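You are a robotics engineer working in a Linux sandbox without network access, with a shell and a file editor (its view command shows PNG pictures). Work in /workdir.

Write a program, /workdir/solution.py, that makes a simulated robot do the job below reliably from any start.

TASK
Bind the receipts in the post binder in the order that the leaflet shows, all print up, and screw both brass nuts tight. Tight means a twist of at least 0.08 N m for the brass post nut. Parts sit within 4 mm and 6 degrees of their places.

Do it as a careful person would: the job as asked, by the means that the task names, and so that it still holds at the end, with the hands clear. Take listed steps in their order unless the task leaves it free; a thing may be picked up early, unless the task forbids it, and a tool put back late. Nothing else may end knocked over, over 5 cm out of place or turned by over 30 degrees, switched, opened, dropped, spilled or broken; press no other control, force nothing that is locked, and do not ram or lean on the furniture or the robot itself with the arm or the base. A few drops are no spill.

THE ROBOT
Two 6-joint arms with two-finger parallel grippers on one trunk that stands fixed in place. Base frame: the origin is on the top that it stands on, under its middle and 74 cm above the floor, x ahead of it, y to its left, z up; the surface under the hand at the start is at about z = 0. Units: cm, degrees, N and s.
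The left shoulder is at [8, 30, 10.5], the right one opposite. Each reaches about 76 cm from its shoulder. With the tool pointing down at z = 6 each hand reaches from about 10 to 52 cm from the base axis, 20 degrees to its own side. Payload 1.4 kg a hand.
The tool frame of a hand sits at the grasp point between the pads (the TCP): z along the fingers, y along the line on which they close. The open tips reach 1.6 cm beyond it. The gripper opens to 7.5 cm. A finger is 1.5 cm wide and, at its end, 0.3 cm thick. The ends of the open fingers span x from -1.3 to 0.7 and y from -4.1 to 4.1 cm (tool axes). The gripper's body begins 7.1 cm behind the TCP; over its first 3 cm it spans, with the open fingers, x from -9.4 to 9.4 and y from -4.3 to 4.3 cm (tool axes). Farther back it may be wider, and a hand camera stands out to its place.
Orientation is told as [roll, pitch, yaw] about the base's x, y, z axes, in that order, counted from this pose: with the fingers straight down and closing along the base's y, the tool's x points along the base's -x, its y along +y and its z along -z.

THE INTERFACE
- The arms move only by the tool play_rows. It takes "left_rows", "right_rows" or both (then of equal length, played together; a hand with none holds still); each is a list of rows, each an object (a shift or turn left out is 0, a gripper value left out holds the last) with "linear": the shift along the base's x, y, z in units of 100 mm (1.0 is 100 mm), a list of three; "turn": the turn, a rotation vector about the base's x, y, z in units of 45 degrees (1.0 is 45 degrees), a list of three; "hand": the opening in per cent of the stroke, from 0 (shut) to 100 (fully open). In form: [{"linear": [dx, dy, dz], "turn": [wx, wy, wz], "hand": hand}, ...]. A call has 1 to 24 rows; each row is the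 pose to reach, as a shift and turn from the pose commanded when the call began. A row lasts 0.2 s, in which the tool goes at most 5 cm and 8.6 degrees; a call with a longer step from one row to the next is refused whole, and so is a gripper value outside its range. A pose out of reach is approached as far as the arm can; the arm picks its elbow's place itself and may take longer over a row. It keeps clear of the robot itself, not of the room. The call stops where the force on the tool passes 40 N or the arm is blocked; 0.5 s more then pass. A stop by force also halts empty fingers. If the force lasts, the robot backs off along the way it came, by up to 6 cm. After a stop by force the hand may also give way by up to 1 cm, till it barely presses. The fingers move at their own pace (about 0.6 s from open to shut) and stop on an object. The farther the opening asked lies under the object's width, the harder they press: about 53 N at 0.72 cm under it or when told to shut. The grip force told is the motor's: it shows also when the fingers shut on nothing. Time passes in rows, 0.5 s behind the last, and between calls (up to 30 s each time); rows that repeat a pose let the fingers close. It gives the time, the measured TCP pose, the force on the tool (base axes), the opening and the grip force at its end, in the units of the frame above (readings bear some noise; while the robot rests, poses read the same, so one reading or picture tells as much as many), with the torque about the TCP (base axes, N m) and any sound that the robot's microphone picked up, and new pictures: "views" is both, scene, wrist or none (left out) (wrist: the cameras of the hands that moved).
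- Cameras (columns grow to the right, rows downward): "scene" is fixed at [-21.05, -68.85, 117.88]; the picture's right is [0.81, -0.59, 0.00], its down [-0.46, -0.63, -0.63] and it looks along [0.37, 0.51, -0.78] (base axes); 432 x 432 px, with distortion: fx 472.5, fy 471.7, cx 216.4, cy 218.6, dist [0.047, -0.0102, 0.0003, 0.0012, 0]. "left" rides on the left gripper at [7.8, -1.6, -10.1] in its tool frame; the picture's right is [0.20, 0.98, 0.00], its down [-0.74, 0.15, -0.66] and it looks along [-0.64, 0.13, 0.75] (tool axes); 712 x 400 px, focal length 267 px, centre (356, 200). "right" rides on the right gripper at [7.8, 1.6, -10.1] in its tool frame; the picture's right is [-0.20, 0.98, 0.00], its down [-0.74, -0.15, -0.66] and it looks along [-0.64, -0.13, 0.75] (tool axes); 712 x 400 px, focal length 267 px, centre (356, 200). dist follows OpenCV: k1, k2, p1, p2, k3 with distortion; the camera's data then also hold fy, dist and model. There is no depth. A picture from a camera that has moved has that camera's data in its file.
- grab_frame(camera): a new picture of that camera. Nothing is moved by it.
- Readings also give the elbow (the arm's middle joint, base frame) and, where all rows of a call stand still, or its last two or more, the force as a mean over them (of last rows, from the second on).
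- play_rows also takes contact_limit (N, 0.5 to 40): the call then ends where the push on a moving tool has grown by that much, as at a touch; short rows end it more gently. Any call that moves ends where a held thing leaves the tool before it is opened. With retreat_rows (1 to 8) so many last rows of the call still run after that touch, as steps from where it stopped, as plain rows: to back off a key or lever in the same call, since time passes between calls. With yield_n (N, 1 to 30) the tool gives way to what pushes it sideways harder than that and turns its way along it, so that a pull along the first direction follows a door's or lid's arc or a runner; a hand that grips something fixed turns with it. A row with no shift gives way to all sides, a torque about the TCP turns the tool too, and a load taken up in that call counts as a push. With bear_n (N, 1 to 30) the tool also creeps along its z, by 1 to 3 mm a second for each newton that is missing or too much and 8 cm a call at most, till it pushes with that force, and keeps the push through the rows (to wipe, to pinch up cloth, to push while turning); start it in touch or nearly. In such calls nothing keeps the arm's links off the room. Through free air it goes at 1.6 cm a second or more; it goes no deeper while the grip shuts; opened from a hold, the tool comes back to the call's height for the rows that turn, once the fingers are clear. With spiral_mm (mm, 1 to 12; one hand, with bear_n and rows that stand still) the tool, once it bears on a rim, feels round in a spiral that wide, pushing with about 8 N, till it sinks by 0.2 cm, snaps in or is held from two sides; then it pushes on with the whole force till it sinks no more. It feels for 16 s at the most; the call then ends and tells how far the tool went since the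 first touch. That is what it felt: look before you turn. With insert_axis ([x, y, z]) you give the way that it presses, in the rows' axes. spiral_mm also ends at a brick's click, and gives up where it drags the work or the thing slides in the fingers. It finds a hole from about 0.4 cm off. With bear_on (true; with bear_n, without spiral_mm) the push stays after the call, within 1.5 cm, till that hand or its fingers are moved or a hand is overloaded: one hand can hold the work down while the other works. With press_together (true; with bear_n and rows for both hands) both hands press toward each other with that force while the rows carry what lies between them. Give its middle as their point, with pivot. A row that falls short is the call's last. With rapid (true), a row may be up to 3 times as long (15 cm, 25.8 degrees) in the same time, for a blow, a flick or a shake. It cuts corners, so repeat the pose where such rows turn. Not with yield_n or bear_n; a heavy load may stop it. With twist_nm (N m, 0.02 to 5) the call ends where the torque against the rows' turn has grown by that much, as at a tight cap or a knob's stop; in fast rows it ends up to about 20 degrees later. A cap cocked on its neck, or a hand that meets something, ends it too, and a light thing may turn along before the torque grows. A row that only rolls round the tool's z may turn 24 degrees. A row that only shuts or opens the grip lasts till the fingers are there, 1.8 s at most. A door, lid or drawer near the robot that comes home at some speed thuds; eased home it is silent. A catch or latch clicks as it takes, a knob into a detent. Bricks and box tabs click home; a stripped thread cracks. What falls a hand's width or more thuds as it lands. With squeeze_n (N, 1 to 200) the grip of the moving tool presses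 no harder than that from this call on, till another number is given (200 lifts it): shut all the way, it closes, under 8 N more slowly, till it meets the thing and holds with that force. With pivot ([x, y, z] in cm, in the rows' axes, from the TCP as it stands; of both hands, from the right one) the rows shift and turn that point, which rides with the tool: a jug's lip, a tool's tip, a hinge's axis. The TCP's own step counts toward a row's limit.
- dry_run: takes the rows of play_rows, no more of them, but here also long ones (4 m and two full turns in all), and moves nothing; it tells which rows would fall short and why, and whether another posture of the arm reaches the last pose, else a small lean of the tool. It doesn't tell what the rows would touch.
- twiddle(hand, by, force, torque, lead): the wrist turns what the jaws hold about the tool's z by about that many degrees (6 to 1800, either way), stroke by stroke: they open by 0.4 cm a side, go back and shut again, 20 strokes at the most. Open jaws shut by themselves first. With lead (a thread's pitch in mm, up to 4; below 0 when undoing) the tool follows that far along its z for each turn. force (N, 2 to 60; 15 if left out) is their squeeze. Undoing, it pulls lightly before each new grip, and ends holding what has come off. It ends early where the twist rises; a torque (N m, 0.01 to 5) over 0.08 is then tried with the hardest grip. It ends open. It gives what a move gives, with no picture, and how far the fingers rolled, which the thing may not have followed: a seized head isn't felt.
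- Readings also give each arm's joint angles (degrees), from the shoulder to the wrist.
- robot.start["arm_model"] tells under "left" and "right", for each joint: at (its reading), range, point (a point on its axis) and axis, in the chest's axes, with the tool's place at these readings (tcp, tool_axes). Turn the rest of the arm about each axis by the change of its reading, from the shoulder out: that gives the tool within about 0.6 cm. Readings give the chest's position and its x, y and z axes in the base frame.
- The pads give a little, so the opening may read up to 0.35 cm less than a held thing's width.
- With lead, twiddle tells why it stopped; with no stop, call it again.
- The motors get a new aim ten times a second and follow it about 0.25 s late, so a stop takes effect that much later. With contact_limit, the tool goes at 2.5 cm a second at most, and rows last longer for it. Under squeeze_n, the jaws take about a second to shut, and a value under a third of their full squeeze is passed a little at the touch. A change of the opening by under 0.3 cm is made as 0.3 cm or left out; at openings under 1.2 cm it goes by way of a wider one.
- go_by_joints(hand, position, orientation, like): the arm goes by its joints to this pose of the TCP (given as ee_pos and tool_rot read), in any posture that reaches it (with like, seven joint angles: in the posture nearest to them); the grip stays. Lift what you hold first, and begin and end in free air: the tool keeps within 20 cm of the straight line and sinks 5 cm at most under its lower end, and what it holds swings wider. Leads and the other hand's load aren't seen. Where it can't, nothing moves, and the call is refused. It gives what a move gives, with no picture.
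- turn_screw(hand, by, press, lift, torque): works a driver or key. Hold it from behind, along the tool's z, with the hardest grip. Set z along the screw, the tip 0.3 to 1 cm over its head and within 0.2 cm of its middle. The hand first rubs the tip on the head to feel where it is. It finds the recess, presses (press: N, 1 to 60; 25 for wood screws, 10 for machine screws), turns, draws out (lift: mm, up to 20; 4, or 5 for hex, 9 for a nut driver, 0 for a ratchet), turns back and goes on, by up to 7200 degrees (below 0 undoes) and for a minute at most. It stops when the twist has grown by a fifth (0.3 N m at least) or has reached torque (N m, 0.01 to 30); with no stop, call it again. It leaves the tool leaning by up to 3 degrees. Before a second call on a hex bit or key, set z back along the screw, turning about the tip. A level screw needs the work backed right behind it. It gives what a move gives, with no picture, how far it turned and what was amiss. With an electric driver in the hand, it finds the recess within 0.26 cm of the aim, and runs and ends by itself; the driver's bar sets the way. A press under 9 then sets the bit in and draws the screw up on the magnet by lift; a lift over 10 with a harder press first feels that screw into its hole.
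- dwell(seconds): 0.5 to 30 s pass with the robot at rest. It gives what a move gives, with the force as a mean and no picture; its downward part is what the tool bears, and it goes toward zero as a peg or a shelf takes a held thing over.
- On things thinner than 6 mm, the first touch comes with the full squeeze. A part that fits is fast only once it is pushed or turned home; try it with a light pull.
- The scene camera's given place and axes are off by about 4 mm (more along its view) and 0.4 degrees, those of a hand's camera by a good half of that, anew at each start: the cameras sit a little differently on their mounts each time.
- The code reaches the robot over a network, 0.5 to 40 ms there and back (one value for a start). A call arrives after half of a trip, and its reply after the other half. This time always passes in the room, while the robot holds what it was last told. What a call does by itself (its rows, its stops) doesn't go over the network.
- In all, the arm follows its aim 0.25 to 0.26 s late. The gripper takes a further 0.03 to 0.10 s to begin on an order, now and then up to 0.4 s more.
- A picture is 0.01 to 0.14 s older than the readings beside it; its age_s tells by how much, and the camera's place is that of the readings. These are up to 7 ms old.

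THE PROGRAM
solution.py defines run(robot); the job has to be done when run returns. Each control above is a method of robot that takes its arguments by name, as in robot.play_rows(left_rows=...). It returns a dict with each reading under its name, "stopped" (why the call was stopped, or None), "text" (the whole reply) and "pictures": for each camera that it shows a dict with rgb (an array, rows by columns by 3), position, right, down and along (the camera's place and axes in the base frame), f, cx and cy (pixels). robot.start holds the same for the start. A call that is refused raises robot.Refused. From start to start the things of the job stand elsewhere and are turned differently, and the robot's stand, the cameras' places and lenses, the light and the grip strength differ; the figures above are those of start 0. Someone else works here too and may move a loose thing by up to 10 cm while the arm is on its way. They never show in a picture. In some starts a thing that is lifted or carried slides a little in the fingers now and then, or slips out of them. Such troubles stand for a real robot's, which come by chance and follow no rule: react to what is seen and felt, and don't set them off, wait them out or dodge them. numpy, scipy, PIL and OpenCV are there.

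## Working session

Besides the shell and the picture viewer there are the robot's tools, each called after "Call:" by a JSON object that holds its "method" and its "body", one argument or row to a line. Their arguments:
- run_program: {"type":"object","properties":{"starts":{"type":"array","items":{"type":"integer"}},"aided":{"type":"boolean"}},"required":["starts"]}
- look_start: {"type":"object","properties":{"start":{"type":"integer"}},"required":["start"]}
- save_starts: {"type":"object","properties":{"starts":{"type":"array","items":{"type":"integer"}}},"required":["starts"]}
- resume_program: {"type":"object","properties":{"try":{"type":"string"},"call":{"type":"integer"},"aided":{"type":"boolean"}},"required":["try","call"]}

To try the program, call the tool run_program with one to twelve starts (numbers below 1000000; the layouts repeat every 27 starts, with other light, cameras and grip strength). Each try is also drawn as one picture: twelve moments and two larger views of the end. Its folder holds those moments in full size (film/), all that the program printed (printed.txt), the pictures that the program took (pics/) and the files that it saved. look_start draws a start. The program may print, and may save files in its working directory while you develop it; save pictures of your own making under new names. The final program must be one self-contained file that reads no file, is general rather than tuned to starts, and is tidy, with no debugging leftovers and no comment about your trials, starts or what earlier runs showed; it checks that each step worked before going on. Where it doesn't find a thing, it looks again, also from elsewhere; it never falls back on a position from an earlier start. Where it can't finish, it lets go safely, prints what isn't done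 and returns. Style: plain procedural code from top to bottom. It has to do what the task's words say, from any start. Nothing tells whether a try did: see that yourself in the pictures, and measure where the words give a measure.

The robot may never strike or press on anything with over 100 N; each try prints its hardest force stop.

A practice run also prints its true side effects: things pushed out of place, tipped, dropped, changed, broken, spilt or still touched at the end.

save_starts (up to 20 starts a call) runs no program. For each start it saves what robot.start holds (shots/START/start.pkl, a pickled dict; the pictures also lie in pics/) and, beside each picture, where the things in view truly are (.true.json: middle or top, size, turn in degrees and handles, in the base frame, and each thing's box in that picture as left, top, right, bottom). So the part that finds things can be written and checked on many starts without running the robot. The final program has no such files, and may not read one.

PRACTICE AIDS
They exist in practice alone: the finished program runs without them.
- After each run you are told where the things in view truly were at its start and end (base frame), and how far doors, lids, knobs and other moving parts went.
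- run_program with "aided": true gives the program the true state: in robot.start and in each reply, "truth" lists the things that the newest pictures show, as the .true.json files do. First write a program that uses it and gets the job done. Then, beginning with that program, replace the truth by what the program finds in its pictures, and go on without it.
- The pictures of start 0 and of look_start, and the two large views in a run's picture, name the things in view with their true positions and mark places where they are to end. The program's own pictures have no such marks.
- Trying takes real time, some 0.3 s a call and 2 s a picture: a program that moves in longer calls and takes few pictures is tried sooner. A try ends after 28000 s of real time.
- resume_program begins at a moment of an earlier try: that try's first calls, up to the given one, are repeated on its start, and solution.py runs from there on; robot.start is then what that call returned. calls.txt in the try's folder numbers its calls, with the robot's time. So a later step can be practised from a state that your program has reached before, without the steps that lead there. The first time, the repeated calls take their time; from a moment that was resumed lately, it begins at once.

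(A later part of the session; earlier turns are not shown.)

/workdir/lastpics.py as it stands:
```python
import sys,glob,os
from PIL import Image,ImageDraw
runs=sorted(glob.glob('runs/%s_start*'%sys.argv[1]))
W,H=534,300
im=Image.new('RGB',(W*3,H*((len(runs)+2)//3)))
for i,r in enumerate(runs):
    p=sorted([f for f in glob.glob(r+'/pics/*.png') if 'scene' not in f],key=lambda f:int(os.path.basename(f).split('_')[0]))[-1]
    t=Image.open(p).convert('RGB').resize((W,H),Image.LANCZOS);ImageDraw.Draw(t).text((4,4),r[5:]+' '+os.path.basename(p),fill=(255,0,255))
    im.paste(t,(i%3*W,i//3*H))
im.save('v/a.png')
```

Call:
{"method": "run_program", "body": {
  "starts": [564,675,679,681,682,686,691,692,694,697,699,701],
  "aided": false
}}

```text
start 564: the program ran to its end; ended at 1584 s after 796 calls; force stops 0; side effects: none; picture: runs/051_start564/film.png
truly, at the start (base frame, cm): green tab card middle [20.6, 37.3, 1.4], turned -8.0 degrees; green banded receipt bundle middle [50.8, -19.7, 0.5], turned 172.0 degrees; orange tab card middle [47.2, 31.8, 1.4], turned 0.0 degrees; orange banded receipt bundle middle [35.9, -10.6, 0.5], turned 51.0 degrees; blue tab card middle [18.1, 20.3, 1.4], turned -8.0 degrees; blue banded receipt bundle middle [23.3, -32.3, 0.5], turned 130.0 degrees; red tab card middle [47.2, 23.2, 1.4], turned 0.0 degrees; red banded receipt bundle middle [15.1, -1.0, 0.5], turned 102.0 degrees; yellow tab card middle [19.4, 28.8, 1.4], turned -8.0 degrees; yellow banded receipt bundle middle [53.2, -32.8, 0.5], turned -162.0 degrees; binder front cover middle [46.5, 40.4, 1.6], turned 0.0 degrees; steel clamp strip middle [50.4, 10.5, 1.6], turned -82.0 degrees; brass post nut middle [19.2, -19.2, 0.7], turned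 153.0 degrees; brass post nut middle [40.9, -35.7, 0.7], turned 130.0 degrees; card rest middle [46.5, 31.8, 0.7], turned -90.0 degrees; card rest middle [18.7, 28.9, 0.7], turned -98.0 degrees
truly, at the end (base frame, cm): green tab card middle [32.5, 7.4, 0.8], turned -92.0 degrees; green banded receipt bundle middle [32.5, 8.0, 1.3], turned -92.0 degrees; orange tab card middle [32.6, 7.4, 1.9], turned -92.0 degrees; orange banded receipt bundle middle [32.6, 8.1, 2.4], turned -92.0 degrees; blue tab card middle [32.5, 7.5, 3.0], turned -92.0 degrees; blue banded receipt bundle middle [32.7, 8.0, 3.5], turned -92.0 degrees; red tab card middle [32.6, 7.4, 4.0], turned -92.0 degrees; red banded receipt bundle middle [32.6, 8.1, 4.6], turned -92.0 degrees; yellow tab card middle [32.6, 7.5, 5.1], turned -92.0 degrees; yellow banded receipt bundle middle [32.6, 8.0, 5.7], turned -92.0 degrees; binder front cover middle [32.6, 8.1, 6.4], turned -92.0 degrees; steel clamp strip middle [34.3, 8.0, 6.9], turned -92.0 degrees; brass post nut middle [34.2, 4.0, 8.0], turned -97.0 degrees; brass post nut middle [34.4, 12.0, 8.0], turned 170.0 degrees; small black stamp middle [23.0, 56.5, 2.9], turned -83.0 degrees; black gear middle [25.5, -53.0, 1.0], turned -90.0 degrees
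The receipts are bound and both nuts are tight.

start 675: the program ran to its end; ended at 3079 s after 1605 calls; force stops 0; side effects: none; picture: runs/051_start675/film.png
truly, at the start (base frame, cm): green tab card middle [24.2, 39.5, 1.4], turned 9.0 degrees; green banded receipt bundle middle [39.1, -38.7, 0.5], turned 35.0 degrees; orange tab card middle [47.6, 31.4, 1.4], turned -11.0 degrees; orange banded receipt bundle middle [22.5, -25.1, 0.5], turned 23.0 degrees; blue tab card middle [26.8, 22.5, 1.4], turned 9.0 degrees; blue banded receipt bundle middle [61.9, -27.4, 0.5], turned 103.0 degrees; red tab card middle [46.0, 23.0, 1.4], turned -11.0 degrees; red banded receipt bundle middle [17.6, 0.3, 0.5], turned -56.0 degrees; yellow tab card middle [25.5, 31.0, 1.4], turned 9.0 degrees; yellow banded receipt bundle middle [41.6, -14.4, 0.5], turned 10.0 degrees; binder front cover middle [48.5, 40.0, 1.6], turned -11.0 degrees; steel clamp strip middle [49.0, -3.0, 1.6], turned -117.0 degrees; brass post nut middle [45.6, -24.4, 0.7], turned -151.0 degrees; brass post nut middle [37.8, -26.4, 0.7], turned -145.0 degrees; card rest middle [46.9, 31.6, 0.7], turned -101.0 degrees; card rest middle [24.8, 30.9, 0.7], turned -81.0 degrees
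truly, at the end (base frame, cm): green tab card middle [32.4, 2.4, 0.8], turned -91.0 degrees; green banded receipt bundle middle [32.5, 3.0, 1.3], turned -91.0 degrees; orange tab card middle [32.4, 2.4, 1.9], turned -91.0 degrees; orange banded receipt bundle middle [32.4, 3.1, 2.4], turned -91.0 degrees; blue tab card middle [32.5, 2.4, 3.0], turned -91.0 degrees; blue banded receipt bundle middle [32.4, 3.0, 3.5], turned -91.0 degrees; red tab card middle [32.5, 2.4, 4.0], turned -91.0 degrees; red banded receipt bundle middle [32.5, 3.1, 4.6], turned -91.0 degrees; yellow tab card middle [32.5, 2.4, 5.1], turned -91.0 degrees; yellow banded receipt bundle middle [32.5, 3.1, 5.7], turned -91.0 degrees; binder front cover middle [32.5, 3.2, 6.4], turned -91.0 degrees; steel clamp strip middle [43.0, 0.8, 0.3], turned -107.0 degrees; brass post nut middle [34.1, -0.9, 8.0], turned -8.0 degrees; brass post nut middle [34.2, 7.1, 8.5], turned 25.0 degrees; small black stamp middle [23.0, 51.5, 2.9], turned -83.0 degrees; small orange stamp middle [23.0, 58.5, 2.9], turned -90.0 degrees
green bundle - it is not where it was
strip - a move was stopped
first nut - the binder is not to be seen
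first nut - the first nut is not to be found
first nut - the first nut is not to be found
first nut - it is not to be seen on its post
first nut - it is not to be seen on its post
first nut - it is not to be seen on its post
first nut - it is not to be seen on its post
first nut - it is not to be seen on its post
first nut - it is not to be seen on its post
first nut - it is not to be seen on its post
second nut - it is not to be seen on its post
second nut - it is not to be seen on its post
second nut - it is not to be seen on its post
second nut - it is not to be seen on its post
second nut - the second nut is not to be found
second nut - the second nut is not to be found
second nut - it is not to be seen on its post
Not done: first nut is not tight

start 679: the program ran to its end; ended at 1592 s after 734 calls; force stops 0; side effects: none; picture: runs/051_start679/film.png
truly, at the start (base frame, cm): green tab card middle [25.5, 22.0, 1.4], turned -8.0 degrees; green banded receipt bundle middle [41.2, -57.6, 0.5], turned -161.0 degrees; orange tab card middle [47.2, 14.2, 1.4], turned -1.0 degrees; orange banded receipt bundle middle [27.7, -37.0, 0.5], turned 11.0 degrees; blue tab card middle [23.1, 4.9, 1.4], turned -8.0 degrees; blue banded receipt bundle middle [16.6, -46.1, 0.5], turned 177.0 degrees; red tab card middle [47.0, 5.6, 1.4], turned -1.0 degrees; red banded receipt bundle middle [16.4, -14.7, 0.5], turned 128.0 degrees; yellow tab card middle [24.3, 13.5, 1.4], turned -8.0 degrees; yellow banded receipt bundle middle [47.2, -26.6, 0.5], turned -61.0 degrees; binder front cover middle [46.6, 22.8, 1.6], turned -1.0 degrees; steel clamp strip middle [41.3, -10.1, 1.6], turned -62.0 degrees; brass post nut middle [51.1, -41.7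, 0.7], turned 21.0 degrees; brass post nut middle [37.7, -37.3, 0.7], turned 175.0 degrees; small red stamp middle [30.5, 36.5, 2.9], turned -83.0 degrees; small stamp wheel middle [45.0, 40.5, 1.5], turned -70.0 degrees
truly, at the end (base frame, cm): green tab card middle [31.7, -12.4, 0.8], turned -93.0 degrees; green banded receipt bundle middle [31.7, -11.7, 1.3], turned -93.0 degrees; orange banded receipt bundle middle [31.7, -11.8, 2.4], turned -93.0 degrees; blue tab card middle [31.7, -12.4, 3.0], turned -92.0 degrees; blue banded receipt bundle middle [31.8, -11.8, 3.5], turned -93.0 degrees; red tab card middle [31.7, -12.4, 4.0], turned -92.0 degrees; red banded receipt bundle middle [31.7, -11.8, 4.6], turned -92.0 degrees; yellow tab card middle [31.7, -12.4, 5.1], turned -93.0 degrees; yellow banded receipt bundle middle [31.7, -11.7, 5.7], turned -93.0 degrees; binder front cover middle [31.7, -11.8, 6.4], turned -92.0 degrees; steel clamp strip middle [33.5, -11.8, 6.9], turned 88.0 degrees; brass post nut middle [33.6, -7.8, 8.0], turned -18.0 degrees; small black stamp middle [23.0, 36.5, 2.9], turned -83.0 degrees; small orange stamp middle [23.0, 43.5, 2.9], turned -90.0 degrees; small red stamp middle [30.5, 36.5, 2.9], turned -83.0 degrees; small blue stamp middle [30.5, 43.5, 2.9], turned -90.0 degrees
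blue bundle - a move was stopped
The receipts are bound and both nuts are tight.

start 681: the program ran to its end; ended at 1446 s after 647 calls; force stops 0; side effects: none; picture: runs/051_start681/film.png
truly, at the start (base frame, cm): green tab card middle [29.1, 51.7, 1.4], turned -6.0 degrees; green banded receipt bundle middle [38.5, -18.3, 0.5], turned -9.0 degrees; orange tab card middle [47.1, 43.2, 1.4], turned 0.0 degrees; orange banded receipt bundle middle [53.9, -8.7, 0.5], turned -175.0 degrees; blue tab card middle [27.3, 34.6, 1.4], turned -6.0 degrees; blue banded receipt bundle middle [11.8, -11.8, 0.5], turned 100.0 degrees; red tab card middle [47.0, 34.6, 1.4], turned 0.0 degrees; red banded receipt bundle middle [14.0, 4.6, 0.5], turned 114.0 degrees; yellow tab card middle [28.2, 43.2, 1.4], turned -6.0 degrees; yellow banded receipt bundle middle [44.7, 3.6, 0.5], turned -176.0 degrees; binder front cover middle [46.4, 51.8, 1.6], turned 0.0 degrees; steel clamp strip middle [41.7, 14.3, 1.6], turned -72.0 degrees; brass post nut middle [59.1, -15.9, 0.7], turned -170.0 degrees; brass post nut middle [30.5, -5.5, 0.7], turned -70.0 degrees; binder back board middle [32.5, 17.4, 4.1], turned -90.0 degrees; bar rest middle [41.7, 14.3, 0.7], turned -72.0 degrees
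truly, at the end (base frame, cm): green tab card middle [32.3, 17.3, 0.8], turned -93.0 degrees; green banded receipt bundle middle [32.2, 18.0, 1.3], turned -94.0 degrees; orange tab card middle [32.2, 17.2, 1.9], turned -94.0 degrees; orange banded receipt bundle middle [32.3, 17.9, 2.4], turned -93.0 degrees; blue tab card middle [32.2, 17.2, 3.0], turned -94.0 degrees; blue banded receipt bundle middle [32.3, 18.0, 3.5], turned -94.0 degrees; red tab card middle [32.2, 17.2, 4.0], turned -94.0 degrees; red banded receipt bundle middle [32.3, 18.0, 4.6], turned -93.0 degrees; yellow tab card middle [32.3, 17.2, 5.1], turned -93.0 degrees; yellow banded receipt bundle middle [32.3, 17.9, 5.7], turned -94.0 degrees; binder front cover middle [32.3, 18.0, 6.4], turned -93.0 degrees; steel clamp strip middle [34.0, 17.8, 6.9], turned -93.0 degrees; brass post nut middle [33.8, 13.8, 8.0], turned -103.0 degrees; brass post nut middle [34.3, 21.8, 8.0], turned -125.0 degrees; black gear middle [25.5, -43.0, 1.0], turned -90.0 degrees; blue gear middle [33.5, -43.0, 0.9], turned -90.0 degrees
The receipts are bound and both nuts are tight.

start 682: the program ran to its end; ended at 1498 s after 703 calls; force stops 0; side effects: none; picture: runs/051_start682/film.png
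truly, at the start (base frame, cm): green tab card middle [20.1, 49.8, 1.4], turned 3.0 degrees; green banded receipt bundle middle [17.9, -15.5, 0.5], turned -49.0 degrees; orange tab card middle [46.7, 43.2, 1.4], turned -5.0 degrees; orange banded receipt bundle middle [22.9, -3.7, 0.5], turned 174.0 degrees; blue tab card middle [21.1, 32.6, 1.4], turned 3.0 degrees; blue banded receipt bundle middle [35.8, -17.1, 0.5], turned 167.0 degrees; red tab card middle [46.0, 34.7, 1.4], turned -5.0 degrees; red banded receipt bundle middle [14.5, 11.7, 0.5], turned 42.0 degrees; yellow tab card middle [20.6, 41.2, 1.4], turned 3.0 degrees; yellow banded receipt bundle middle [45.8, 6.9, 0.5], turned -28.0 degrees; binder front cover middle [46.8, 51.9, 1.6], turned -5.0 degrees; steel clamp strip middle [45.1, 23.0, 1.6], turned -56.0 degrees; brass post nut middle [36.9, -3.7, 0.7], turned 48.0 degrees; brass post nut middle [46.5, -3.5, 0.7], turned 163.0 degrees; bar rest middle [45.1, 23.0, 0.7], turned -56.0 degrees; binder back board middle [32.5, 17.4, 4.1], turned -90.0 degrees
truly, at the end (base frame, cm): green tab card middle [32.5, 17.3, 0.8], turned -91.0 degrees; green banded receipt bundle middle [32.5, 17.9, 1.3], turned -91.0 degrees; orange tab card middle [32.6, 17.3, 1.9], turned -92.0 degrees; orange banded receipt bundle middle [32.5, 18.0, 2.4], turned -91.0 degrees; blue tab card middle [32.5, 17.4, 3.0], turned -91.0 degrees; blue banded receipt bundle middle [32.5, 18.1, 3.5], turned -91.0 degrees; red tab card middle [32.6, 17.3, 4.0], turned -92.0 degrees; red banded receipt bundle middle [32.6, 18.0, 4.6], turned -92.0 degrees; yellow tab card middle [32.6, 17.2, 5.1], turned -91.0 degrees; yellow banded receipt bundle middle [32.5, 18.1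, 5.7], turned -91.0 degrees; binder front cover middle [32.5, 18.0, 6.4], turned -91.0 degrees; steel clamp strip middle [34.2, 18.0, 6.9], turned -91.0 degrees; brass post nut middle [34.2, 13.9, 8.0], turned -125.0 degrees; brass post nut middle [34.4, 21.9, 8.0], turned -164.0 degrees; black gear middle [25.5, -43.0, 1.0], turned -90.0 degrees; card rest middle [19.9, 41.1, 0.7], turned -87.0 degrees
The receipts are bound and both nuts are tight.

start 686: the program ran to its end; ended at 1643 s after 741 calls; force stops 0; side effects: none; picture: runs/051_start686/film.png
truly, at the start (base frame, cm): green tab card middle [15.4, 65.0, 1.4], turned 12.0 degrees; green banded receipt bundle middle [44.4, 18.1, 0.5], turned -138.0 degrees; orange tab card middle [47.8, 64.4, 1.4], turned -9.0 degrees; orange banded receipt bundle middle [28.1, 14.7, 0.5], turned 0.0 degrees; blue tab card middle [19.1, 48.2, 1.4], turned 12.0 degrees; blue banded receipt bundle middle [59.7, -4.3, 0.5], turned 79.0 degrees; red tab card middle [46.4, 55.9, 1.4], turned -9.0 degrees; red banded receipt bundle middle [20.3, 26.8, 0.5], turned -11.0 degrees; yellow tab card middle [17.2, 56.6, 1.4], turned 12.0 degrees; yellow banded receipt bundle middle [29.5, 6.3, 0.5], turned -4.0 degrees; binder front cover middle [48.5, 73.0, 1.6], turned -9.0 degrees; steel clamp strip middle [48.2, 37.4, 1.6], turned -114.0 degrees; brass post nut middle [29.1, -6.8, 0.7], turned -178.0 degrees; brass post nut middle [43.4, -1.4, 0.7], turned -142.0 degrees; blue gear middle [33.5, -23.0, 0.9], turned -90.0 degrees; binder back board middle [32.5, 37.4, 4.1], turned -90.0 degrees
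truly, at the end (base frame, cm): green tab card middle [32.4, 37.3, 0.8], turned -91.0 degrees; green banded receipt bundle middle [32.5, 37.9, 1.3], turned -91.0 degrees; orange tab card middle [32.4, 37.3, 1.9], turned -91.0 degrees; orange banded receipt bundle middle [32.5, 37.9, 2.4], turned -91.0 degrees; blue tab card middle [32.5, 37.3, 3.0], turned -91.0 degrees; blue banded receipt bundle middle [32.4, 38.0, 3.5], turned -91.0 degrees; red tab card middle [32.5, 37.3, 4.0], turned -91.0 degrees; red banded receipt bundle middle [32.4, 38.0, 4.6], turned -91.0 degrees; yellow tab card middle [32.5, 37.2, 5.1], turned -91.0 degrees; yellow banded receipt bundle middle [32.4, 37.9, 5.7], turned -91.0 degrees; binder front cover middle [32.4, 37.9, 6.4], turned -91.0 degrees; steel clamp strip middle [34.1, 38.0, 6.9], turned -91.0 degrees; brass post nut middle [34.1, 34.0, 8.0], turned -12.0 degrees; brass post nut middle [34.2, 42.0, 8.0], turned 27.0 degrees; black gear middle [25.5, -23.0, 1.0], turned -90.0 degrees; card rest middle [16.5, 56.4, 0.7], turned -78.0 degrees
orange card - the fingers do not get down beside it
blue bundle - another grip is needed
The receipts are bound and both nuts are tight.

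start 691: the program ran to its end; ended at 1555 s after 736 calls; force stops 0; side effects: none; picture: runs/051_start691/film.png
truly, at the start (base frame, cm): green tab card middle [27.0, 30.9, 1.4], turned -25.0 degrees; green banded receipt bundle middle [48.6, -26.6, 0.5], turned -97.0 degrees; orange tab card middle [47.8, 23.6, 1.4], turned -9.0 degrees; orange banded receipt bundle middle [23.5, -25.9, 0.5], turned -16.0 degrees; blue tab card middle [19.8, 15.3, 1.4], turned -25.0 degrees; blue banded receipt bundle middle [32.8, -45.3, 0.5], turned -98.0 degrees; red tab card middle [46.5, 15.1, 1.4], turned -9.0 degrees; red banded receipt bundle middle [15.3, -7.2, 0.5], turned -63.0 degrees; yellow tab card middle [23.4, 23.1, 1.4], turned -25.0 degrees; yellow banded receipt bundle middle [53.2, -42.0, 0.5], turned 9.0 degrees; binder front cover middle [48.4, 32.2, 1.6], turned -9.0 degrees; steel clamp strip middle [43.2, -1.1, 1.6], turned -100.0 degrees; brass post nut middle [41.6, -15.4, 0.7], turned -98.0 degrees; brass post nut middle [25.1, -3.4, 0.7], turned 5.0 degrees; card rest middle [47.1, 23.7, 0.7], turned -99.0 degrees; card rest middle [22.8, 23.4, 0.7], turned -115.0 degrees
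truly, at the end (base frame, cm): green tab card middle [32.3, -2.4, 0.8], turned -90.0 degrees; green banded receipt bundle middle [32.3, -1.8, 1.3], turned -91.0 degrees; blue banded receipt bundle middle [32.3, -1.8, 3.5], turned -90.0 degrees; red tab card middle [32.3, -2.4, 4.0], turned -90.0 degrees; red banded receipt bundle middle [32.3, -1.8, 4.6], turned -90.0 degrees; yellow banded receipt bundle middle [32.3, -1.8, 5.7], turned -90.0 degrees; binder front cover middle [32.3, -1.7, 6.4], turned -90.0 degrees; steel clamp strip middle [34.0, -1.8, 6.9], turned -90.0 degrees; brass post nut middle [34.0, 2.2, 8.0], turned -106.0 degrees; brass post nut middle [34.0, -5.8, 8.0], turned 133.0 degrees; small black stamp middle [23.0, 46.5, 2.9], turned -83.0 degrees; small orange stamp middle [23.0, 53.5, 2.9], turned -90.0 degrees; small red stamp middle [30.5, 46.5, 2.9], turned -83.0 degrees; small blue stamp middle [30.5, 53.5, 2.9], turned -90.0 degrees; small green stamp middle [23.0, 60.5, 2.9], turned -97.0 degrees; small yellow stamp middle [30.5, 60.5, 2.9], turned -97.0 degrees
The receipts are bound and both nuts are tight.

start 692: the program ran to its end; ended at 1546 s after 657 calls; force stops 0; side effects: none; picture: runs/051_start692/film.png
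truly, at the start (base frame, cm): green tab card middle [15.0, 68.5, 1.4], turned 17.0 degrees; green banded receipt bundle middle [18.6, 39.2, 0.5], turned -170.0 degrees; orange tab card middle [46.8, 62.3, 1.4], turned 1.0 degrees; orange banded receipt bundle middle [19.6, 14.5, 0.5], turned 178.0 degrees; blue tab card middle [20.0, 52.1, 1.4], turned 17.0 degrees; blue banded receipt bundle middle [28.2, -0.2, 0.5], turned 24.0 degrees; red tab card middle [47.0, 53.7, 1.4], turned 1.0 degrees; red banded receipt bundle middle [18.8, 30.0, 0.5], turned -8.0 degrees; yellow tab card middle [17.5, 60.3, 1.4], turned 17.0 degrees; yellow banded receipt bundle middle [42.9, 21.0, 0.5], turned -170.0 degrees; binder front cover middle [45.9, 70.8, 1.6], turned 1.0 degrees; steel clamp strip middle [43.5, 41.6, 1.6], turned -98.0 degrees; brass post nut middle [42.4, 13.8, 0.7], turned 30.0 degrees; brass post nut middle [53.1, -1.5, 0.7], turned 66.0 degrees; card rest middle [16.8, 60.1, 0.7], turned -73.0 degrees; blue gear middle [33.5, -23.0, 0.9], turned -90.0 degrees
truly, at the end (base frame, cm): green tab card middle [32.7, 37.1, 0.8], turned -92.0 degrees; green banded receipt bundle middle [32.6, 37.8, 1.3], turned -92.0 degrees; orange tab card middle [32.7, 37.1, 1.9], turned -92.0 degrees; orange banded receipt bundle middle [32.8, 37.9, 2.4], turned -92.0 degrees; blue tab card middle [32.6, 37.2, 3.0], turned -92.0 degrees; blue banded receipt bundle middle [32.7, 37.8, 3.5], turned -92.0 degrees; red tab card middle [32.6, 37.1, 4.0], turned -92.0 degrees; red banded receipt bundle middle [32.6, 37.8, 4.6], turned -92.0 degrees; yellow tab card middle [32.7, 37.2, 5.1], turned -92.0 degrees; yellow banded receipt bundle middle [32.7, 37.9, 5.7],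 turned -92.0 degrees; binder front cover middle [32.7, 37.8, 6.4], turned -92.0 degrees; steel clamp strip middle [34.4, 37.7, 6.9], turned -92.0 degrees; brass post nut middle [34.5, 41.8, 8.0], turned 78.0 degrees; brass post nut middle [34.2, 33.8, 8.0], turned 122.0 degrees; black gear middle [25.5, -23.0, 1.0], turned -90.0 degrees; blue gear middle [33.5, -23.0, 0.9], turned -90.0 degrees
red bundle - a move was stopped
blue bundle - a move was stopped
The receipts are bound and both nuts are tight.

start 694: the program ran to its end; ended at 2117 s after 1066 calls; force stops 0; side effects: none; picture: runs/051_start694/film.png
truly, at the start (base frame, cm): green tab card middle [27.9, 33.2, 1.4], turned -27.0 degrees; green banded receipt bundle middle [39.3, -29.8, 0.5], turned 16.0 degrees; orange tab card middle [47.2, 21.8, 1.4], turned 0.0 degrees; orange banded receipt bundle middle [20.9, -23.2, 0.5], turned -46.0 degrees; blue tab card middle [20.1, 17.9, 1.4], turned -27.0 degrees; blue banded receipt bundle middle [20.0, -42.6, 0.5], turned 2.0 degrees; red tab card middle [47.2, 13.2, 1.4], turned 0.0 degrees; red banded receipt bundle middle [16.6, -8.3, 0.5], turned -1.0 degrees; yellow tab card middle [24.0, 25.6, 1.4], turned -27.0 degrees; yellow banded receipt bundle middle [44.0, -17.8, 0.5], turned 158.0 degrees; binder front cover middle [46.5, 30.4, 1.6], turned 0.0 degrees; steel clamp strip middle [46.5, -2.1, 1.6], turned -92.0 degrees; brass post nut middle [32.0, -40.4, 0.7], turned -153.0 degrees; brass post nut middle [57.1, -36.4, 0.7], turned 144.0 degrees; card rest middle [46.5, 21.8, 0.7], turned -90.0 degrees; card rest middle [23.4, 25.9, 0.7], turned -117.0 degrees
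truly, at the end (base frame, cm): green tab card middle [32.4, -2.5, 0.8], turned -91.0 degrees; green banded receipt bundle middle [32.5, -1.9, 1.3], turned -90.0 degrees; orange banded receipt bundle middle [32.5, -1.9, 2.4], turned -90.0 degrees; blue banded receipt bundle middle [32.5, -1.9, 3.5], turned -90.0 degrees; red tab card middle [32.5, -2.6, 4.0], turned -90.0 degrees; red banded receipt bundle middle [32.5, -1.9, 4.6], turned -90.0 degrees; yellow tab card middle [32.5, -2.6, 5.1], turned -90.0 degrees; yellow banded receipt bundle middle [32.5, -1.9, 5.7], turned -90.0 degrees; binder front cover middle [32.5, -1.9, 6.4], turned -90.0 degrees; steel clamp strip middle [34.2, -1.9, 6.9], turned -90.0 degrees; brass post nut middle [34.2, 2.1, 8.0], turned -78.0 degrees; brass post nut middle [34.1, -5.9, 8.0], turned 176.0 degrees; small black stamp middle [23.0, 46.5, 2.9], turned -83.0 degrees; small orange stamp middle [23.0, 53.5, 2.9], turned -90.0 degrees; small red stamp middle [30.5, 46.5, 2.9], turned -83.0 degrees; small blue stamp middle [30.5, 53.5, 2.9], turned -90.0 degrees
orange card - the holes do not find the studs
blue bundle - a move was stopped
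first nut - it does not find the stud
The receipts are bound and both nuts are tight.

start 697: the program ran to its end; ended at 1467 s after 749 calls; force stops 0; side effects: none; picture: runs/051_start697/film.png
truly, at the start (base frame, cm): green tab card middle [28.4, 37.6, 1.4], turned -30.0 degrees; green banded receipt bundle middle [43.8, -21.7, 0.5], turned 137.0 degrees; orange tab card middle [47.7, 34.6, 1.4], turned -6.0 degrees; orange banded receipt bundle middle [25.5, -15.9, 0.5], turned 32.0 degrees; blue tab card middle [19.7, 22.7, 1.4], turned -30.0 degrees; blue banded receipt bundle middle [23.0, -35.4, 0.5], turned 100.0 degrees; red tab card middle [46.9, 26.0, 1.4], turned -6.0 degrees; red banded receipt bundle middle [17.2, -1.2, 0.5], turned 0.0 degrees; yellow tab card middle [24.0, 30.2, 1.4], turned -30.0 degrees; yellow banded receipt bundle middle [44.5, -3.9, 0.5], turned -153.0 degrees; binder front cover middle [47.9, 43.2, 1.6], turned -6.0 degrees; steel clamp strip middle [46.2, 10.6, 1.6], turned -79.0 degrees; brass post nut middle [58.9, -25.9, 0.7], turned 6.0 degrees; brass post nut middle [43.1, -35.5, 0.7], turned 80.0 degrees; card rest middle [47.0, 34.6, 0.7], turned -96.0 degrees; card rest middle [23.4, 30.5, 0.7], turned -120.0 degrees
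truly, at the end (base frame, cm): green tab card middle [32.4, 7.3, 0.8], turned -91.0 degrees; green banded receipt bundle middle [32.4, 7.9, 1.3], turned -91.0 degrees; orange tab card middle [32.4, 7.3, 1.9], turned -91.0 degrees; orange banded receipt bundle middle [32.4, 8.0, 2.4], turned -90.0 degrees; blue tab card middle [32.4, 7.3, 3.0], turned -90.0 degrees; blue banded receipt bundle middle [32.5, 8.0, 3.5], turned -91.0 degrees; red tab card middle [32.4, 7.3, 4.0], turned -91.0 degrees; red banded receipt bundle middle [32.4, 7.9, 4.6], turned -91.0 degrees; yellow tab card middle [32.4, 7.3, 5.1], turned -91.0 degrees; yellow banded receipt bundle middle [32.5, 8.0, 5.7], turned -90.0 degrees; binder front cover middle [32.4, 8.0, 6.4], turned -91.0 degrees; steel clamp strip middle [34.1, 8.0, 6.9], turned -91.0 degrees; brass post nut middle [34.1, 3.9, 8.0], turned -176.0 degrees; brass post nut middle [34.2, 11.9, 8.0], turned 174.0 degrees; small black stamp middle [23.0, 56.5, 2.9], turned -83.0 degrees; black gear middle [25.5, -53.0, 1.0], turned -90.0 degrees
second nut - another grip is needed
The receipts are bound and both nuts are tight.

start 699: the program ran to its end; ended at 3061 s after 1593 calls; force stops 0; side effects: none; picture: runs/051_start699/film.png
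truly, at the start (base frame, cm): green tab card middle [20.6, 37.3, 1.4], turned -8.0 degrees; green banded receipt bundle middle [50.8, -19.7, 0.5], turned 172.0 degrees; orange tab card middle [47.2, 31.8, 1.4], turned 0.0 degrees; orange banded receipt bundle middle [35.9, -10.6, 0.5], turned 51.0 degrees; blue tab card middle [18.1, 20.3, 1.4], turned -8.0 degrees; blue banded receipt bundle middle [23.3, -32.3, 0.5], turned 130.0 degrees; red tab card middle [47.2, 23.2, 1.4], turned 0.0 degrees; red banded receipt bundle middle [15.1, -1.0, 0.5], turned 102.0 degrees; yellow tab card middle [19.4, 28.8, 1.4], turned -8.0 degrees; yellow banded receipt bundle middle [53.2, -32.8, 0.5], turned -162.0 degrees; binder front cover middle [46.5, 40.4, 1.6], turned 0.0 degrees; steel clamp strip middle [50.4, 10.5, 1.6], turned -82.0 degrees; brass post nut middle [40.9, -35.7, 0.7], turned 130.0 degrees; card rest middle [46.5, 31.8, 0.7], turned -90.0 degrees; card rest middle [18.7, 28.9, 0.7], turned -98.0 degrees; bar rest middle [50.4, 10.5, 0.7], turned -82.0 degrees
truly, at the end (base frame, cm): green tab card middle [32.5, 7.2, 0.8], turned -91.0 degrees; green banded receipt bundle middle [32.4, 7.9, 1.3], turned -91.0 degrees; orange tab card middle [32.5, 7.2, 1.9], turned -92.0 degrees; orange banded receipt bundle middle [32.5, 8.0, 2.4], turned -92.0 degrees; blue tab card middle [32.5, 7.3, 3.0], turned -92.0 degrees; blue banded receipt bundle middle [32.5, 8.0, 3.5], turned -91.0 degrees; red tab card middle [32.5, 7.3, 4.0], turned -91.0 degrees; red banded receipt bundle middle [32.5, 8.0, 4.6], turned -91.0 degrees; yellow tab card middle [32.5, 7.3, 5.1], turned -91.0 degrees; yellow banded receipt bundle middle [32.6, 7.9, 5.7], turned -91.0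 degrees; binder front cover middle [32.5, 8.0, 6.4], turned -91.0 degrees; steel clamp strip middle [34.2, 7.9, 6.9], turned -91.0 degrees; brass post nut middle [34.1, 3.9, 8.0], turned -97.0 degrees; brass post nut middle [34.3, 11.9, 8.0], turned 170.0 degrees; small black stamp middle [23.0, 56.5, 2.9], turned -83.0 degrees; black gear middle [25.5, -53.0, 1.0], turned -90.0 degrees
orange card - the orange card is not to be found
orange card - the orange card is not to be found
orange bundle - the binder is not to be seen
orange bundle - the binder is not to be seen
orange bundle - the binder is not to be seen
orange bundle - the binder is not to be seen
orange bundle - the binder is not to be seen
yellow bundle - a move was stopped
yellow bundle - a move was stopped
yellow bundle - a move was stopped
yellow bundle - a move was stopped
yellow bundle - a move was stopped
strip - the holes do not find the studs
strip - the holes do not find the studs
strip - the holes do not find the studs
The receipts are bound and both nuts are tight.

start 701: the program ran to its end; ended at 1518 s after 731 calls; force stops 0; side effects: none; picture: runs/051_start701/film.png
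truly, at the start (base frame, cm): green tab card middle [26.9, 38.5, 1.4], turned 3.0 degrees; green banded receipt bundle middle [46.7, -29.1, 0.5], turned -106.0 degrees; orange tab card middle [47.0, 35.0, 1.4], turned -3.0 degrees; orange banded receipt bundle middle [23.8, -14.8, 0.5], turned 10.0 degrees; blue tab card middle [27.8, 21.3, 1.4], turned 3.0 degrees; blue banded receipt bundle middle [20.1, -25.0, 0.5], turned -165.0 degrees; red tab card middle [46.6, 26.4, 1.4], turned -3.0 degrees; red banded receipt bundle middle [20.7, 3.0, 0.5], turned 100.0 degrees; yellow tab card middle [27.3, 29.9, 1.4], turned 3.0 degrees; yellow banded receipt bundle middle [36.6, -10.1, 0.5], turned -80.0 degrees; binder front cover middle [46.6, 43.6, 1.6], turned -3.0 degrees; steel clamp strip middle [43.9, 7.7, 1.6], turned -109.0 degrees; brass post nut middle [35.6, -24.1, 0.7], turned -35.0 degrees; brass post nut middle [44.5, -2.9, 0.7], turned 3.0 degrees; card rest middle [46.3, 35.0, 0.7], turned -93.0 degrees; card rest middle [26.6, 29.9, 0.7], turned -87.0 degrees
truly, at the end (base frame, cm): green tab card middle [32.6, 7.1, 0.8], turned -93.0 degrees; green banded receipt bundle middle [32.7, 7.8, 1.3], turned -93.0 degrees; orange tab card middle [32.6, 7.2, 1.9], turned -93.0 degrees; orange banded receipt bundle middle [32.8, 7.9, 2.4], turned -93.0 degrees; blue tab card middle [32.6, 7.2, 3.0], turned -93.0 degrees; blue banded receipt bundle middle [32.8, 7.9, 3.5], turned -93.0 degrees; red tab card middle [32.7, 7.2, 4.0], turned -93.0 degrees; red banded receipt bundle middle [32.7, 7.9, 4.6], turned -93.0 degrees; yellow tab card middle [32.7, 7.1, 5.1], turned -93.0 degrees; yellow banded receipt bundle middle [32.8, 7.8, 5.7], turned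 -93.0 degrees; binder front cover middle [32.7, 7.8, 6.4], turned -93.0 degrees; steel clamp strip middle [34.4, 7.7, 6.9], turned 87.0 degrees; brass post nut middle [34.6, 11.7, 8.0], turned -45.0 degrees; brass post nut middle [34.2, 3.7, 8.0], turned 18.0 degrees; small black stamp middle [23.0, 56.5, 2.9], turned -83.0 degrees; black gear middle [25.5, -53.0, 1.0], turned -90.0 degrees
yellow bundle - a move was stopped
The receipts are bound and both nuts are tight.
```

```bash
cd /workdir; python3 lastpics.py 051 && cp v/a.png v/b.png; ls runs/051_start675/pics/*.png | sed 's/.*\///;s/.png//;s/_left/L/;s/_right/R/' | sort -n | sed -n 95,150p | tr '\n' ' '; sed -n 206,300p src/e_task.py; grep -n "^def shows_strip" -A12 src/b_vision.py;  grep -n "^def shows_nut" -A12 src/*.py | cut -d- -f3- ; grep -n "^def is_seated" -A22 src/e_task.py
```

```text
476L 484L 491L 495L 499L 502L 505L 511L 514L 518L 522L 528R 531R 535R 546L 552R 554R 558R 560R 563R 565R 568R 575R 577R 581R 583R 586R 590R 594R 597R 613R 619L 621L 624L 627L 630L 632L 635L 637L 639L 641L 645R 648L 652R 654R 657L 659L 662R 665L 667L 670R 673L 676L 679R 681R 683R def see_top(view, guess, names):
    """The binder's pose and the studs that show, if the picture shows the topmost sheet of these things on the posts; else None."""
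    sheets = [name for name in names if kind_of(name) not in METAL_KINDS]
    top = sheets[-1] if sheets else "board"
    shape, height = shape_of(top), sum(shape_of(name)["size"][2] for name in sheets)
    expected, spread = levelled(guess, BOARD_TOP + height), [1, 1, 0.6, 2, 2, 5]
    beside = [expected @ shift(y=aside) for aside in (-1.2, 1.2)]
    for rough in [expected] + candidates(view, shape, expected[2, 3], expected[:3, 3], 13, 2) + beside:
        if abs(wrap(yaw_of(rough) - yaw_of(guess))) > 90:
            rough = turned_round(shape, rough)
        open_view = view_past(view, SHAPES["strip"], rough @ shift(0, 1.7, 0.5)) if "strip" in names else view
        found = fit_closely(open_view, shape, rough, spread, (0, -0.35, 0.35))
        bare = [middle for middle, nut in zip(STUD_MIDDLES, NUTS) if nut not in names]
        studs = find_rounds(view, found["pose"] @ shift(z=-height), bare, STUD_RINGS, 0.7 if sheets else 1.3)
        for _ in range(0 if sheets else 2):
            found = fit(view, shape, rough, spread, anchors=studs)
            studs = find_rounds(view, found["pose"], bare, STUD_RINGS, 1.0)
        note("top", top, found, expected)
        if not may_show_colour(open_view, shape, found["pose"]) and not (NUTS[0] in names and found["agree"] > 0.9):
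            continue
        if found["agree"] < 0.7 or found["seen"] < 0.3 or "bundle" in top and not may_be(view, found, top):
            continue
        if learn_offsets(view, found, BOARD_TOP + height):
            return levelled(found["pose"], found["pose"][2, 3] - height), studs
    return None, []


def see_binder(view, guess, names):
    """The binder's exact pose, if the picture shows it with these things on the posts; else None."""
    binder, studs = see_top(view, guess, names)
    if binder is None or len(studs) < (0 if "strip" in names else 1 if names else 2):
        return None
    if studs:
        middles, seen = map(np.array, zip(*studs))
        step = solve(lambda change: 2 * (pixels(view, carry(binder @ nudge(change), middles)) - seen).ravel(), np.zeros(6),
                     [0.2, 0.2, 0.1, 0.01, 0.01, 1.0 if len(studs) == 2 else 0.2], scale=5)[0]
        note("studs", "", (seen - pixels(view, carry(binder, middles))).ravel(), step[[0, 1, 2, 5]])
        binder = binder @ nudge(step)
    if "strip" in names:
        newest = names[-1] in NUTS and names[-1] not in tight
        return binder if shows_strip(view, binder) and (not newest or shows_nut(view, binder, names[-1])) else None
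    return binder


def shows_strip(view, binder):
    """Whether the picture shows the strip on the posts: lying on the cover, or caught on the posts' shoulders."""
    seated = binder @ shift(0, 1.7, sum(shape_of(name)["size"][2] for name in STACK))
    fits = [fit(view, dict(SHAPES["strip"], holes=[]), seated @ shift(z=z), [0.1, 0.1, 0.1, 1, 2, 1], (3,)) for z in (0, 0.8)]
    note("top", "strip", max(fits, key=lambda one: one["agree"]), seated)
    return max(found["agree"] for found in fits) > 0.4


def shows_nut(view, binder, name):
    """Whether the picture shows a nut on its post, at any height."""
    post = binder @ shift(*POSTS[NUTS.index(name)])
    heights = np.linspace(stack_height() + 1.3, seat_of(name)[2, 3] + 0.4, 4)
    fits = [fit(view, SHAPES["nut"], post @ shift(z=z), [0.15, 0.15, 0.3, 1, 1, 0.1], (4,)) for z in heights]
    note("top", name, max(fits, key=lambda one: one["agree"]), post)
    return max(found["agree"] for found in fits) > 0.55


def keep_station(hand, binder):
    """Notes the binder's pose together with the arm's corrections, which hold best round there."""
    arm = arms[hand]
    arm["binder"] = things["board"] = binder
    arm["station"] = {key: arm[key] for key in ("offset", "doubt", "seen_at", "bias")}


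def find_binder(hand, names):
    """The binder's rough pose, sought from well above and from several sides; None unless it bears just these things."""
    for aside in (0, -8, 8):
        view = look_at(hand, things["board"][:3, 3] + [0, aside, 0], BOARD_TOP + stack_height())
        arms[hand]["doubt"] = arms[hand]["doubt"] + np.eye(6) * 0.3 ** 2
        binder = see_top(view, things["board"], names)[0]
        if binder is not None:
            return binder
    return None


def measure_binder(hand, tool, opening, names):
    """Measures the binder with the empty hand at this pose in the binder's frame.  False unless it bears just these things."""
    arm = arms[hand]
    make_way_for(hand)
    arm.update(arm.get("station", {}))
    binder = arm["binder"] if "binder" in arm and apart(arm["binder"], things["board"]) < 3.5 else None
    for _ in range(4):
        binder = find_binder(hand, names) if binder is None else binder
        if binder is None:
            if not names:
                lose("board", things["board"])
            return False
        pose = over(hand, binder @ tool, 0)
        travel(hand, ahead_of(hand, pose), opening)
        approach(hand, reaching(hand, pose))
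        seen = see_binder(look(hand), binder, names)
src/e_task.py:258:def shows_nut(view, binder, name):
    """Whether the picture shows a nut on its post, at any height."""
    post = binder @ shift(*POSTS[NUTS.index(name)])
    heights = np.linspace(stack_height() + 1.3, seat_of(name)[2, 3] + 0.4, 4)
    fits = [fit(view, SHAPES["nut"], post @ shift(z=z), [0.15, 0.15, 0.3, 1, 1, 0.1], (4,)) for z in heights]
    note("top", name, max(fits, key=lambda one: one["agree"]), post)
    return max(found["agree"] for found in fits) > 0.55


def keep_station(hand, binder):
    """Notes the binder's pose together with the arm's corrections, which hold best round there."""
    arm = arms[hand]
    arm["binder"] = things["board"] = binder
472:def is_seated(name, hand, grip, seat):
473-    """Whether a thing that was let go at the binder is in its place there.  If it is not, it is pushed down once."""
474-    if measure_binder(hand, viewpoint_for(name, grip, seat), opening_for(name), bound + [name]):
475-        return True
476-    if name in NUTS or room.pop("let go", None) != name:
477-        return False
478-    press_down(hand, name)
479-    return is_seated(name, hand, grip, seat)
480-
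481-
482-def bind(name):
483-    """Takes a thing one step towards its place on the posts."""
484-    seek("board")
485-    grips = grips_for_binder(name)
486-    if not grips:
487-        raise Trouble("the binder is out of reach")
488-    if name not in things and name in room["moved"] and np.linalg.norm(likely_place(name) - things["board"][:2, 3]) < 7:
489-        room["trying"] = (name, *grips[0][1:3])
490-        if is_seated(name, *grips[0][1:]):
491-            bound.append(name)
492-            return
493-    seek(name)
494-    cost, hand, grip, seat = plan_binding(name, grips)
```

```bash
cd /workdir && cat > picsel.py <<'E'
import sys,glob
from PIL import Image,ImageDraw
ps=[glob.glob('runs/%s/pics/%03d_[lr]*.png'%(a.split(':')[0],int(n)))[0] for a in sys.argv[1:] for n in a.split(':')[1].split(',')]
W,H=534,300;C=3
im=Image.new('RGB',(W*C,H*((len(ps)+C-1)//C)))
for i,p in enumerate(ps):
    t=Image.open(p).convert('RGB').resize((W,H),Image.LANCZOS);ImageDraw.Draw(t).text((4,4),p[5:].replace('pics/',''),fill=(0,255,255))
    im.paste(t,(i%C*W,i//C*H))
im.save('v/a.png')
E
python3 picsel.py 051_start675:491,495,499,502,505,511,514,518,522
```

```text
(no output)
```

View /workdir/v/a.png

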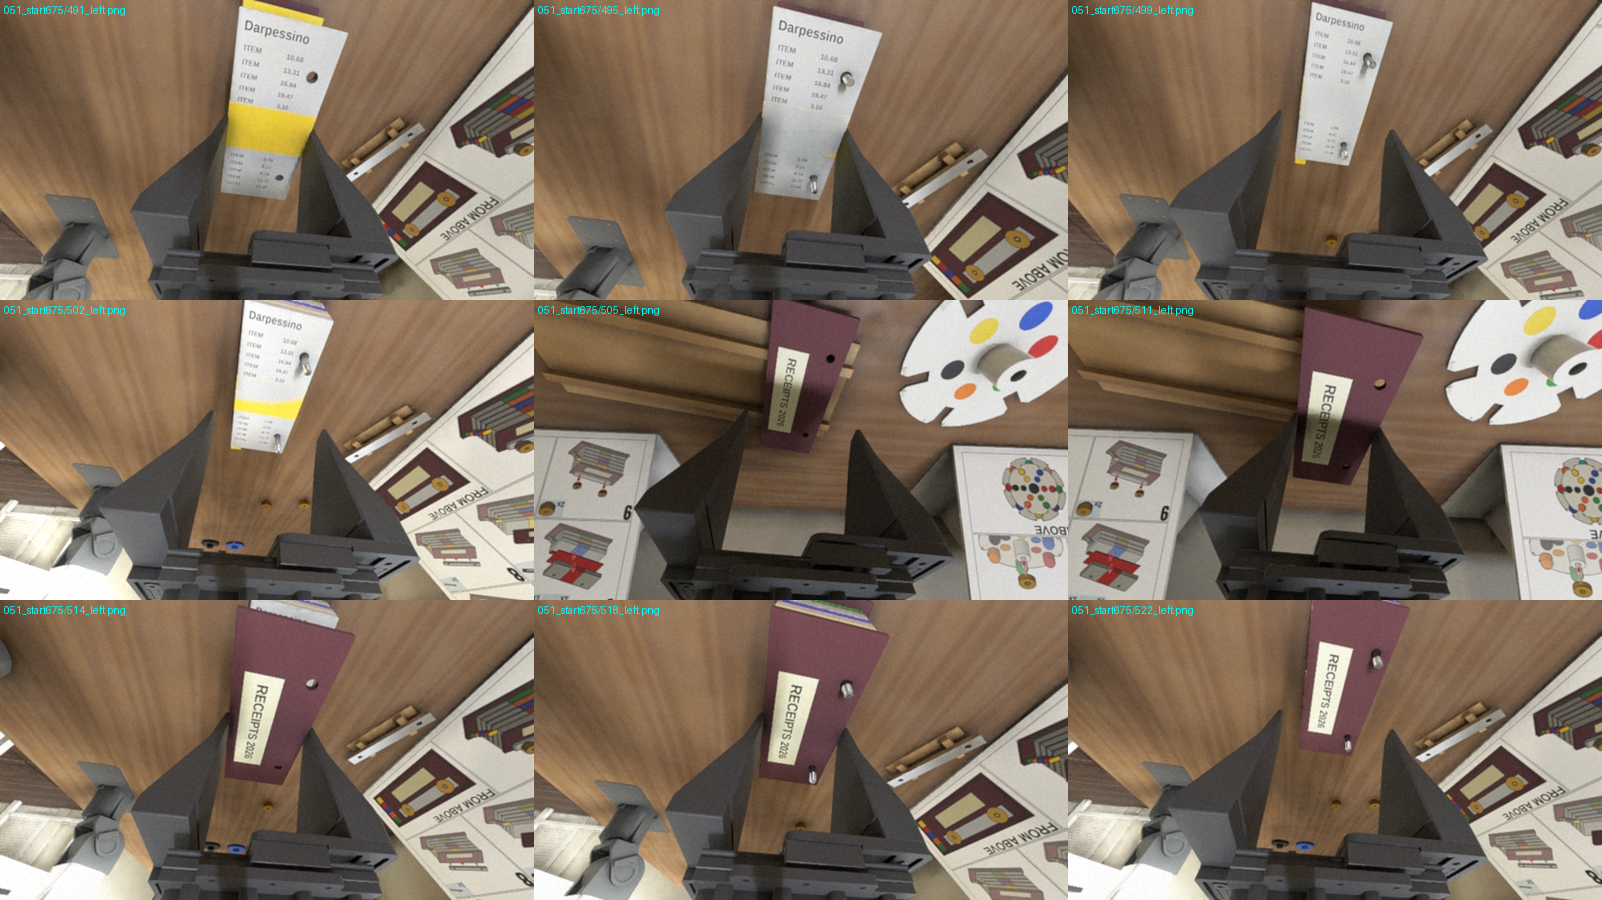

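```bash
cd /workdir && cmp solution.py solution_051.py && echo same; ls runs | tail -15
```

```text
same
048_start564
049_start564
050_start564
051_start564
051_start675
051_start679
051_start681
051_start682
051_start686
051_start691
051_start692
051_start694
051_start697
051_start699
051_start701
```

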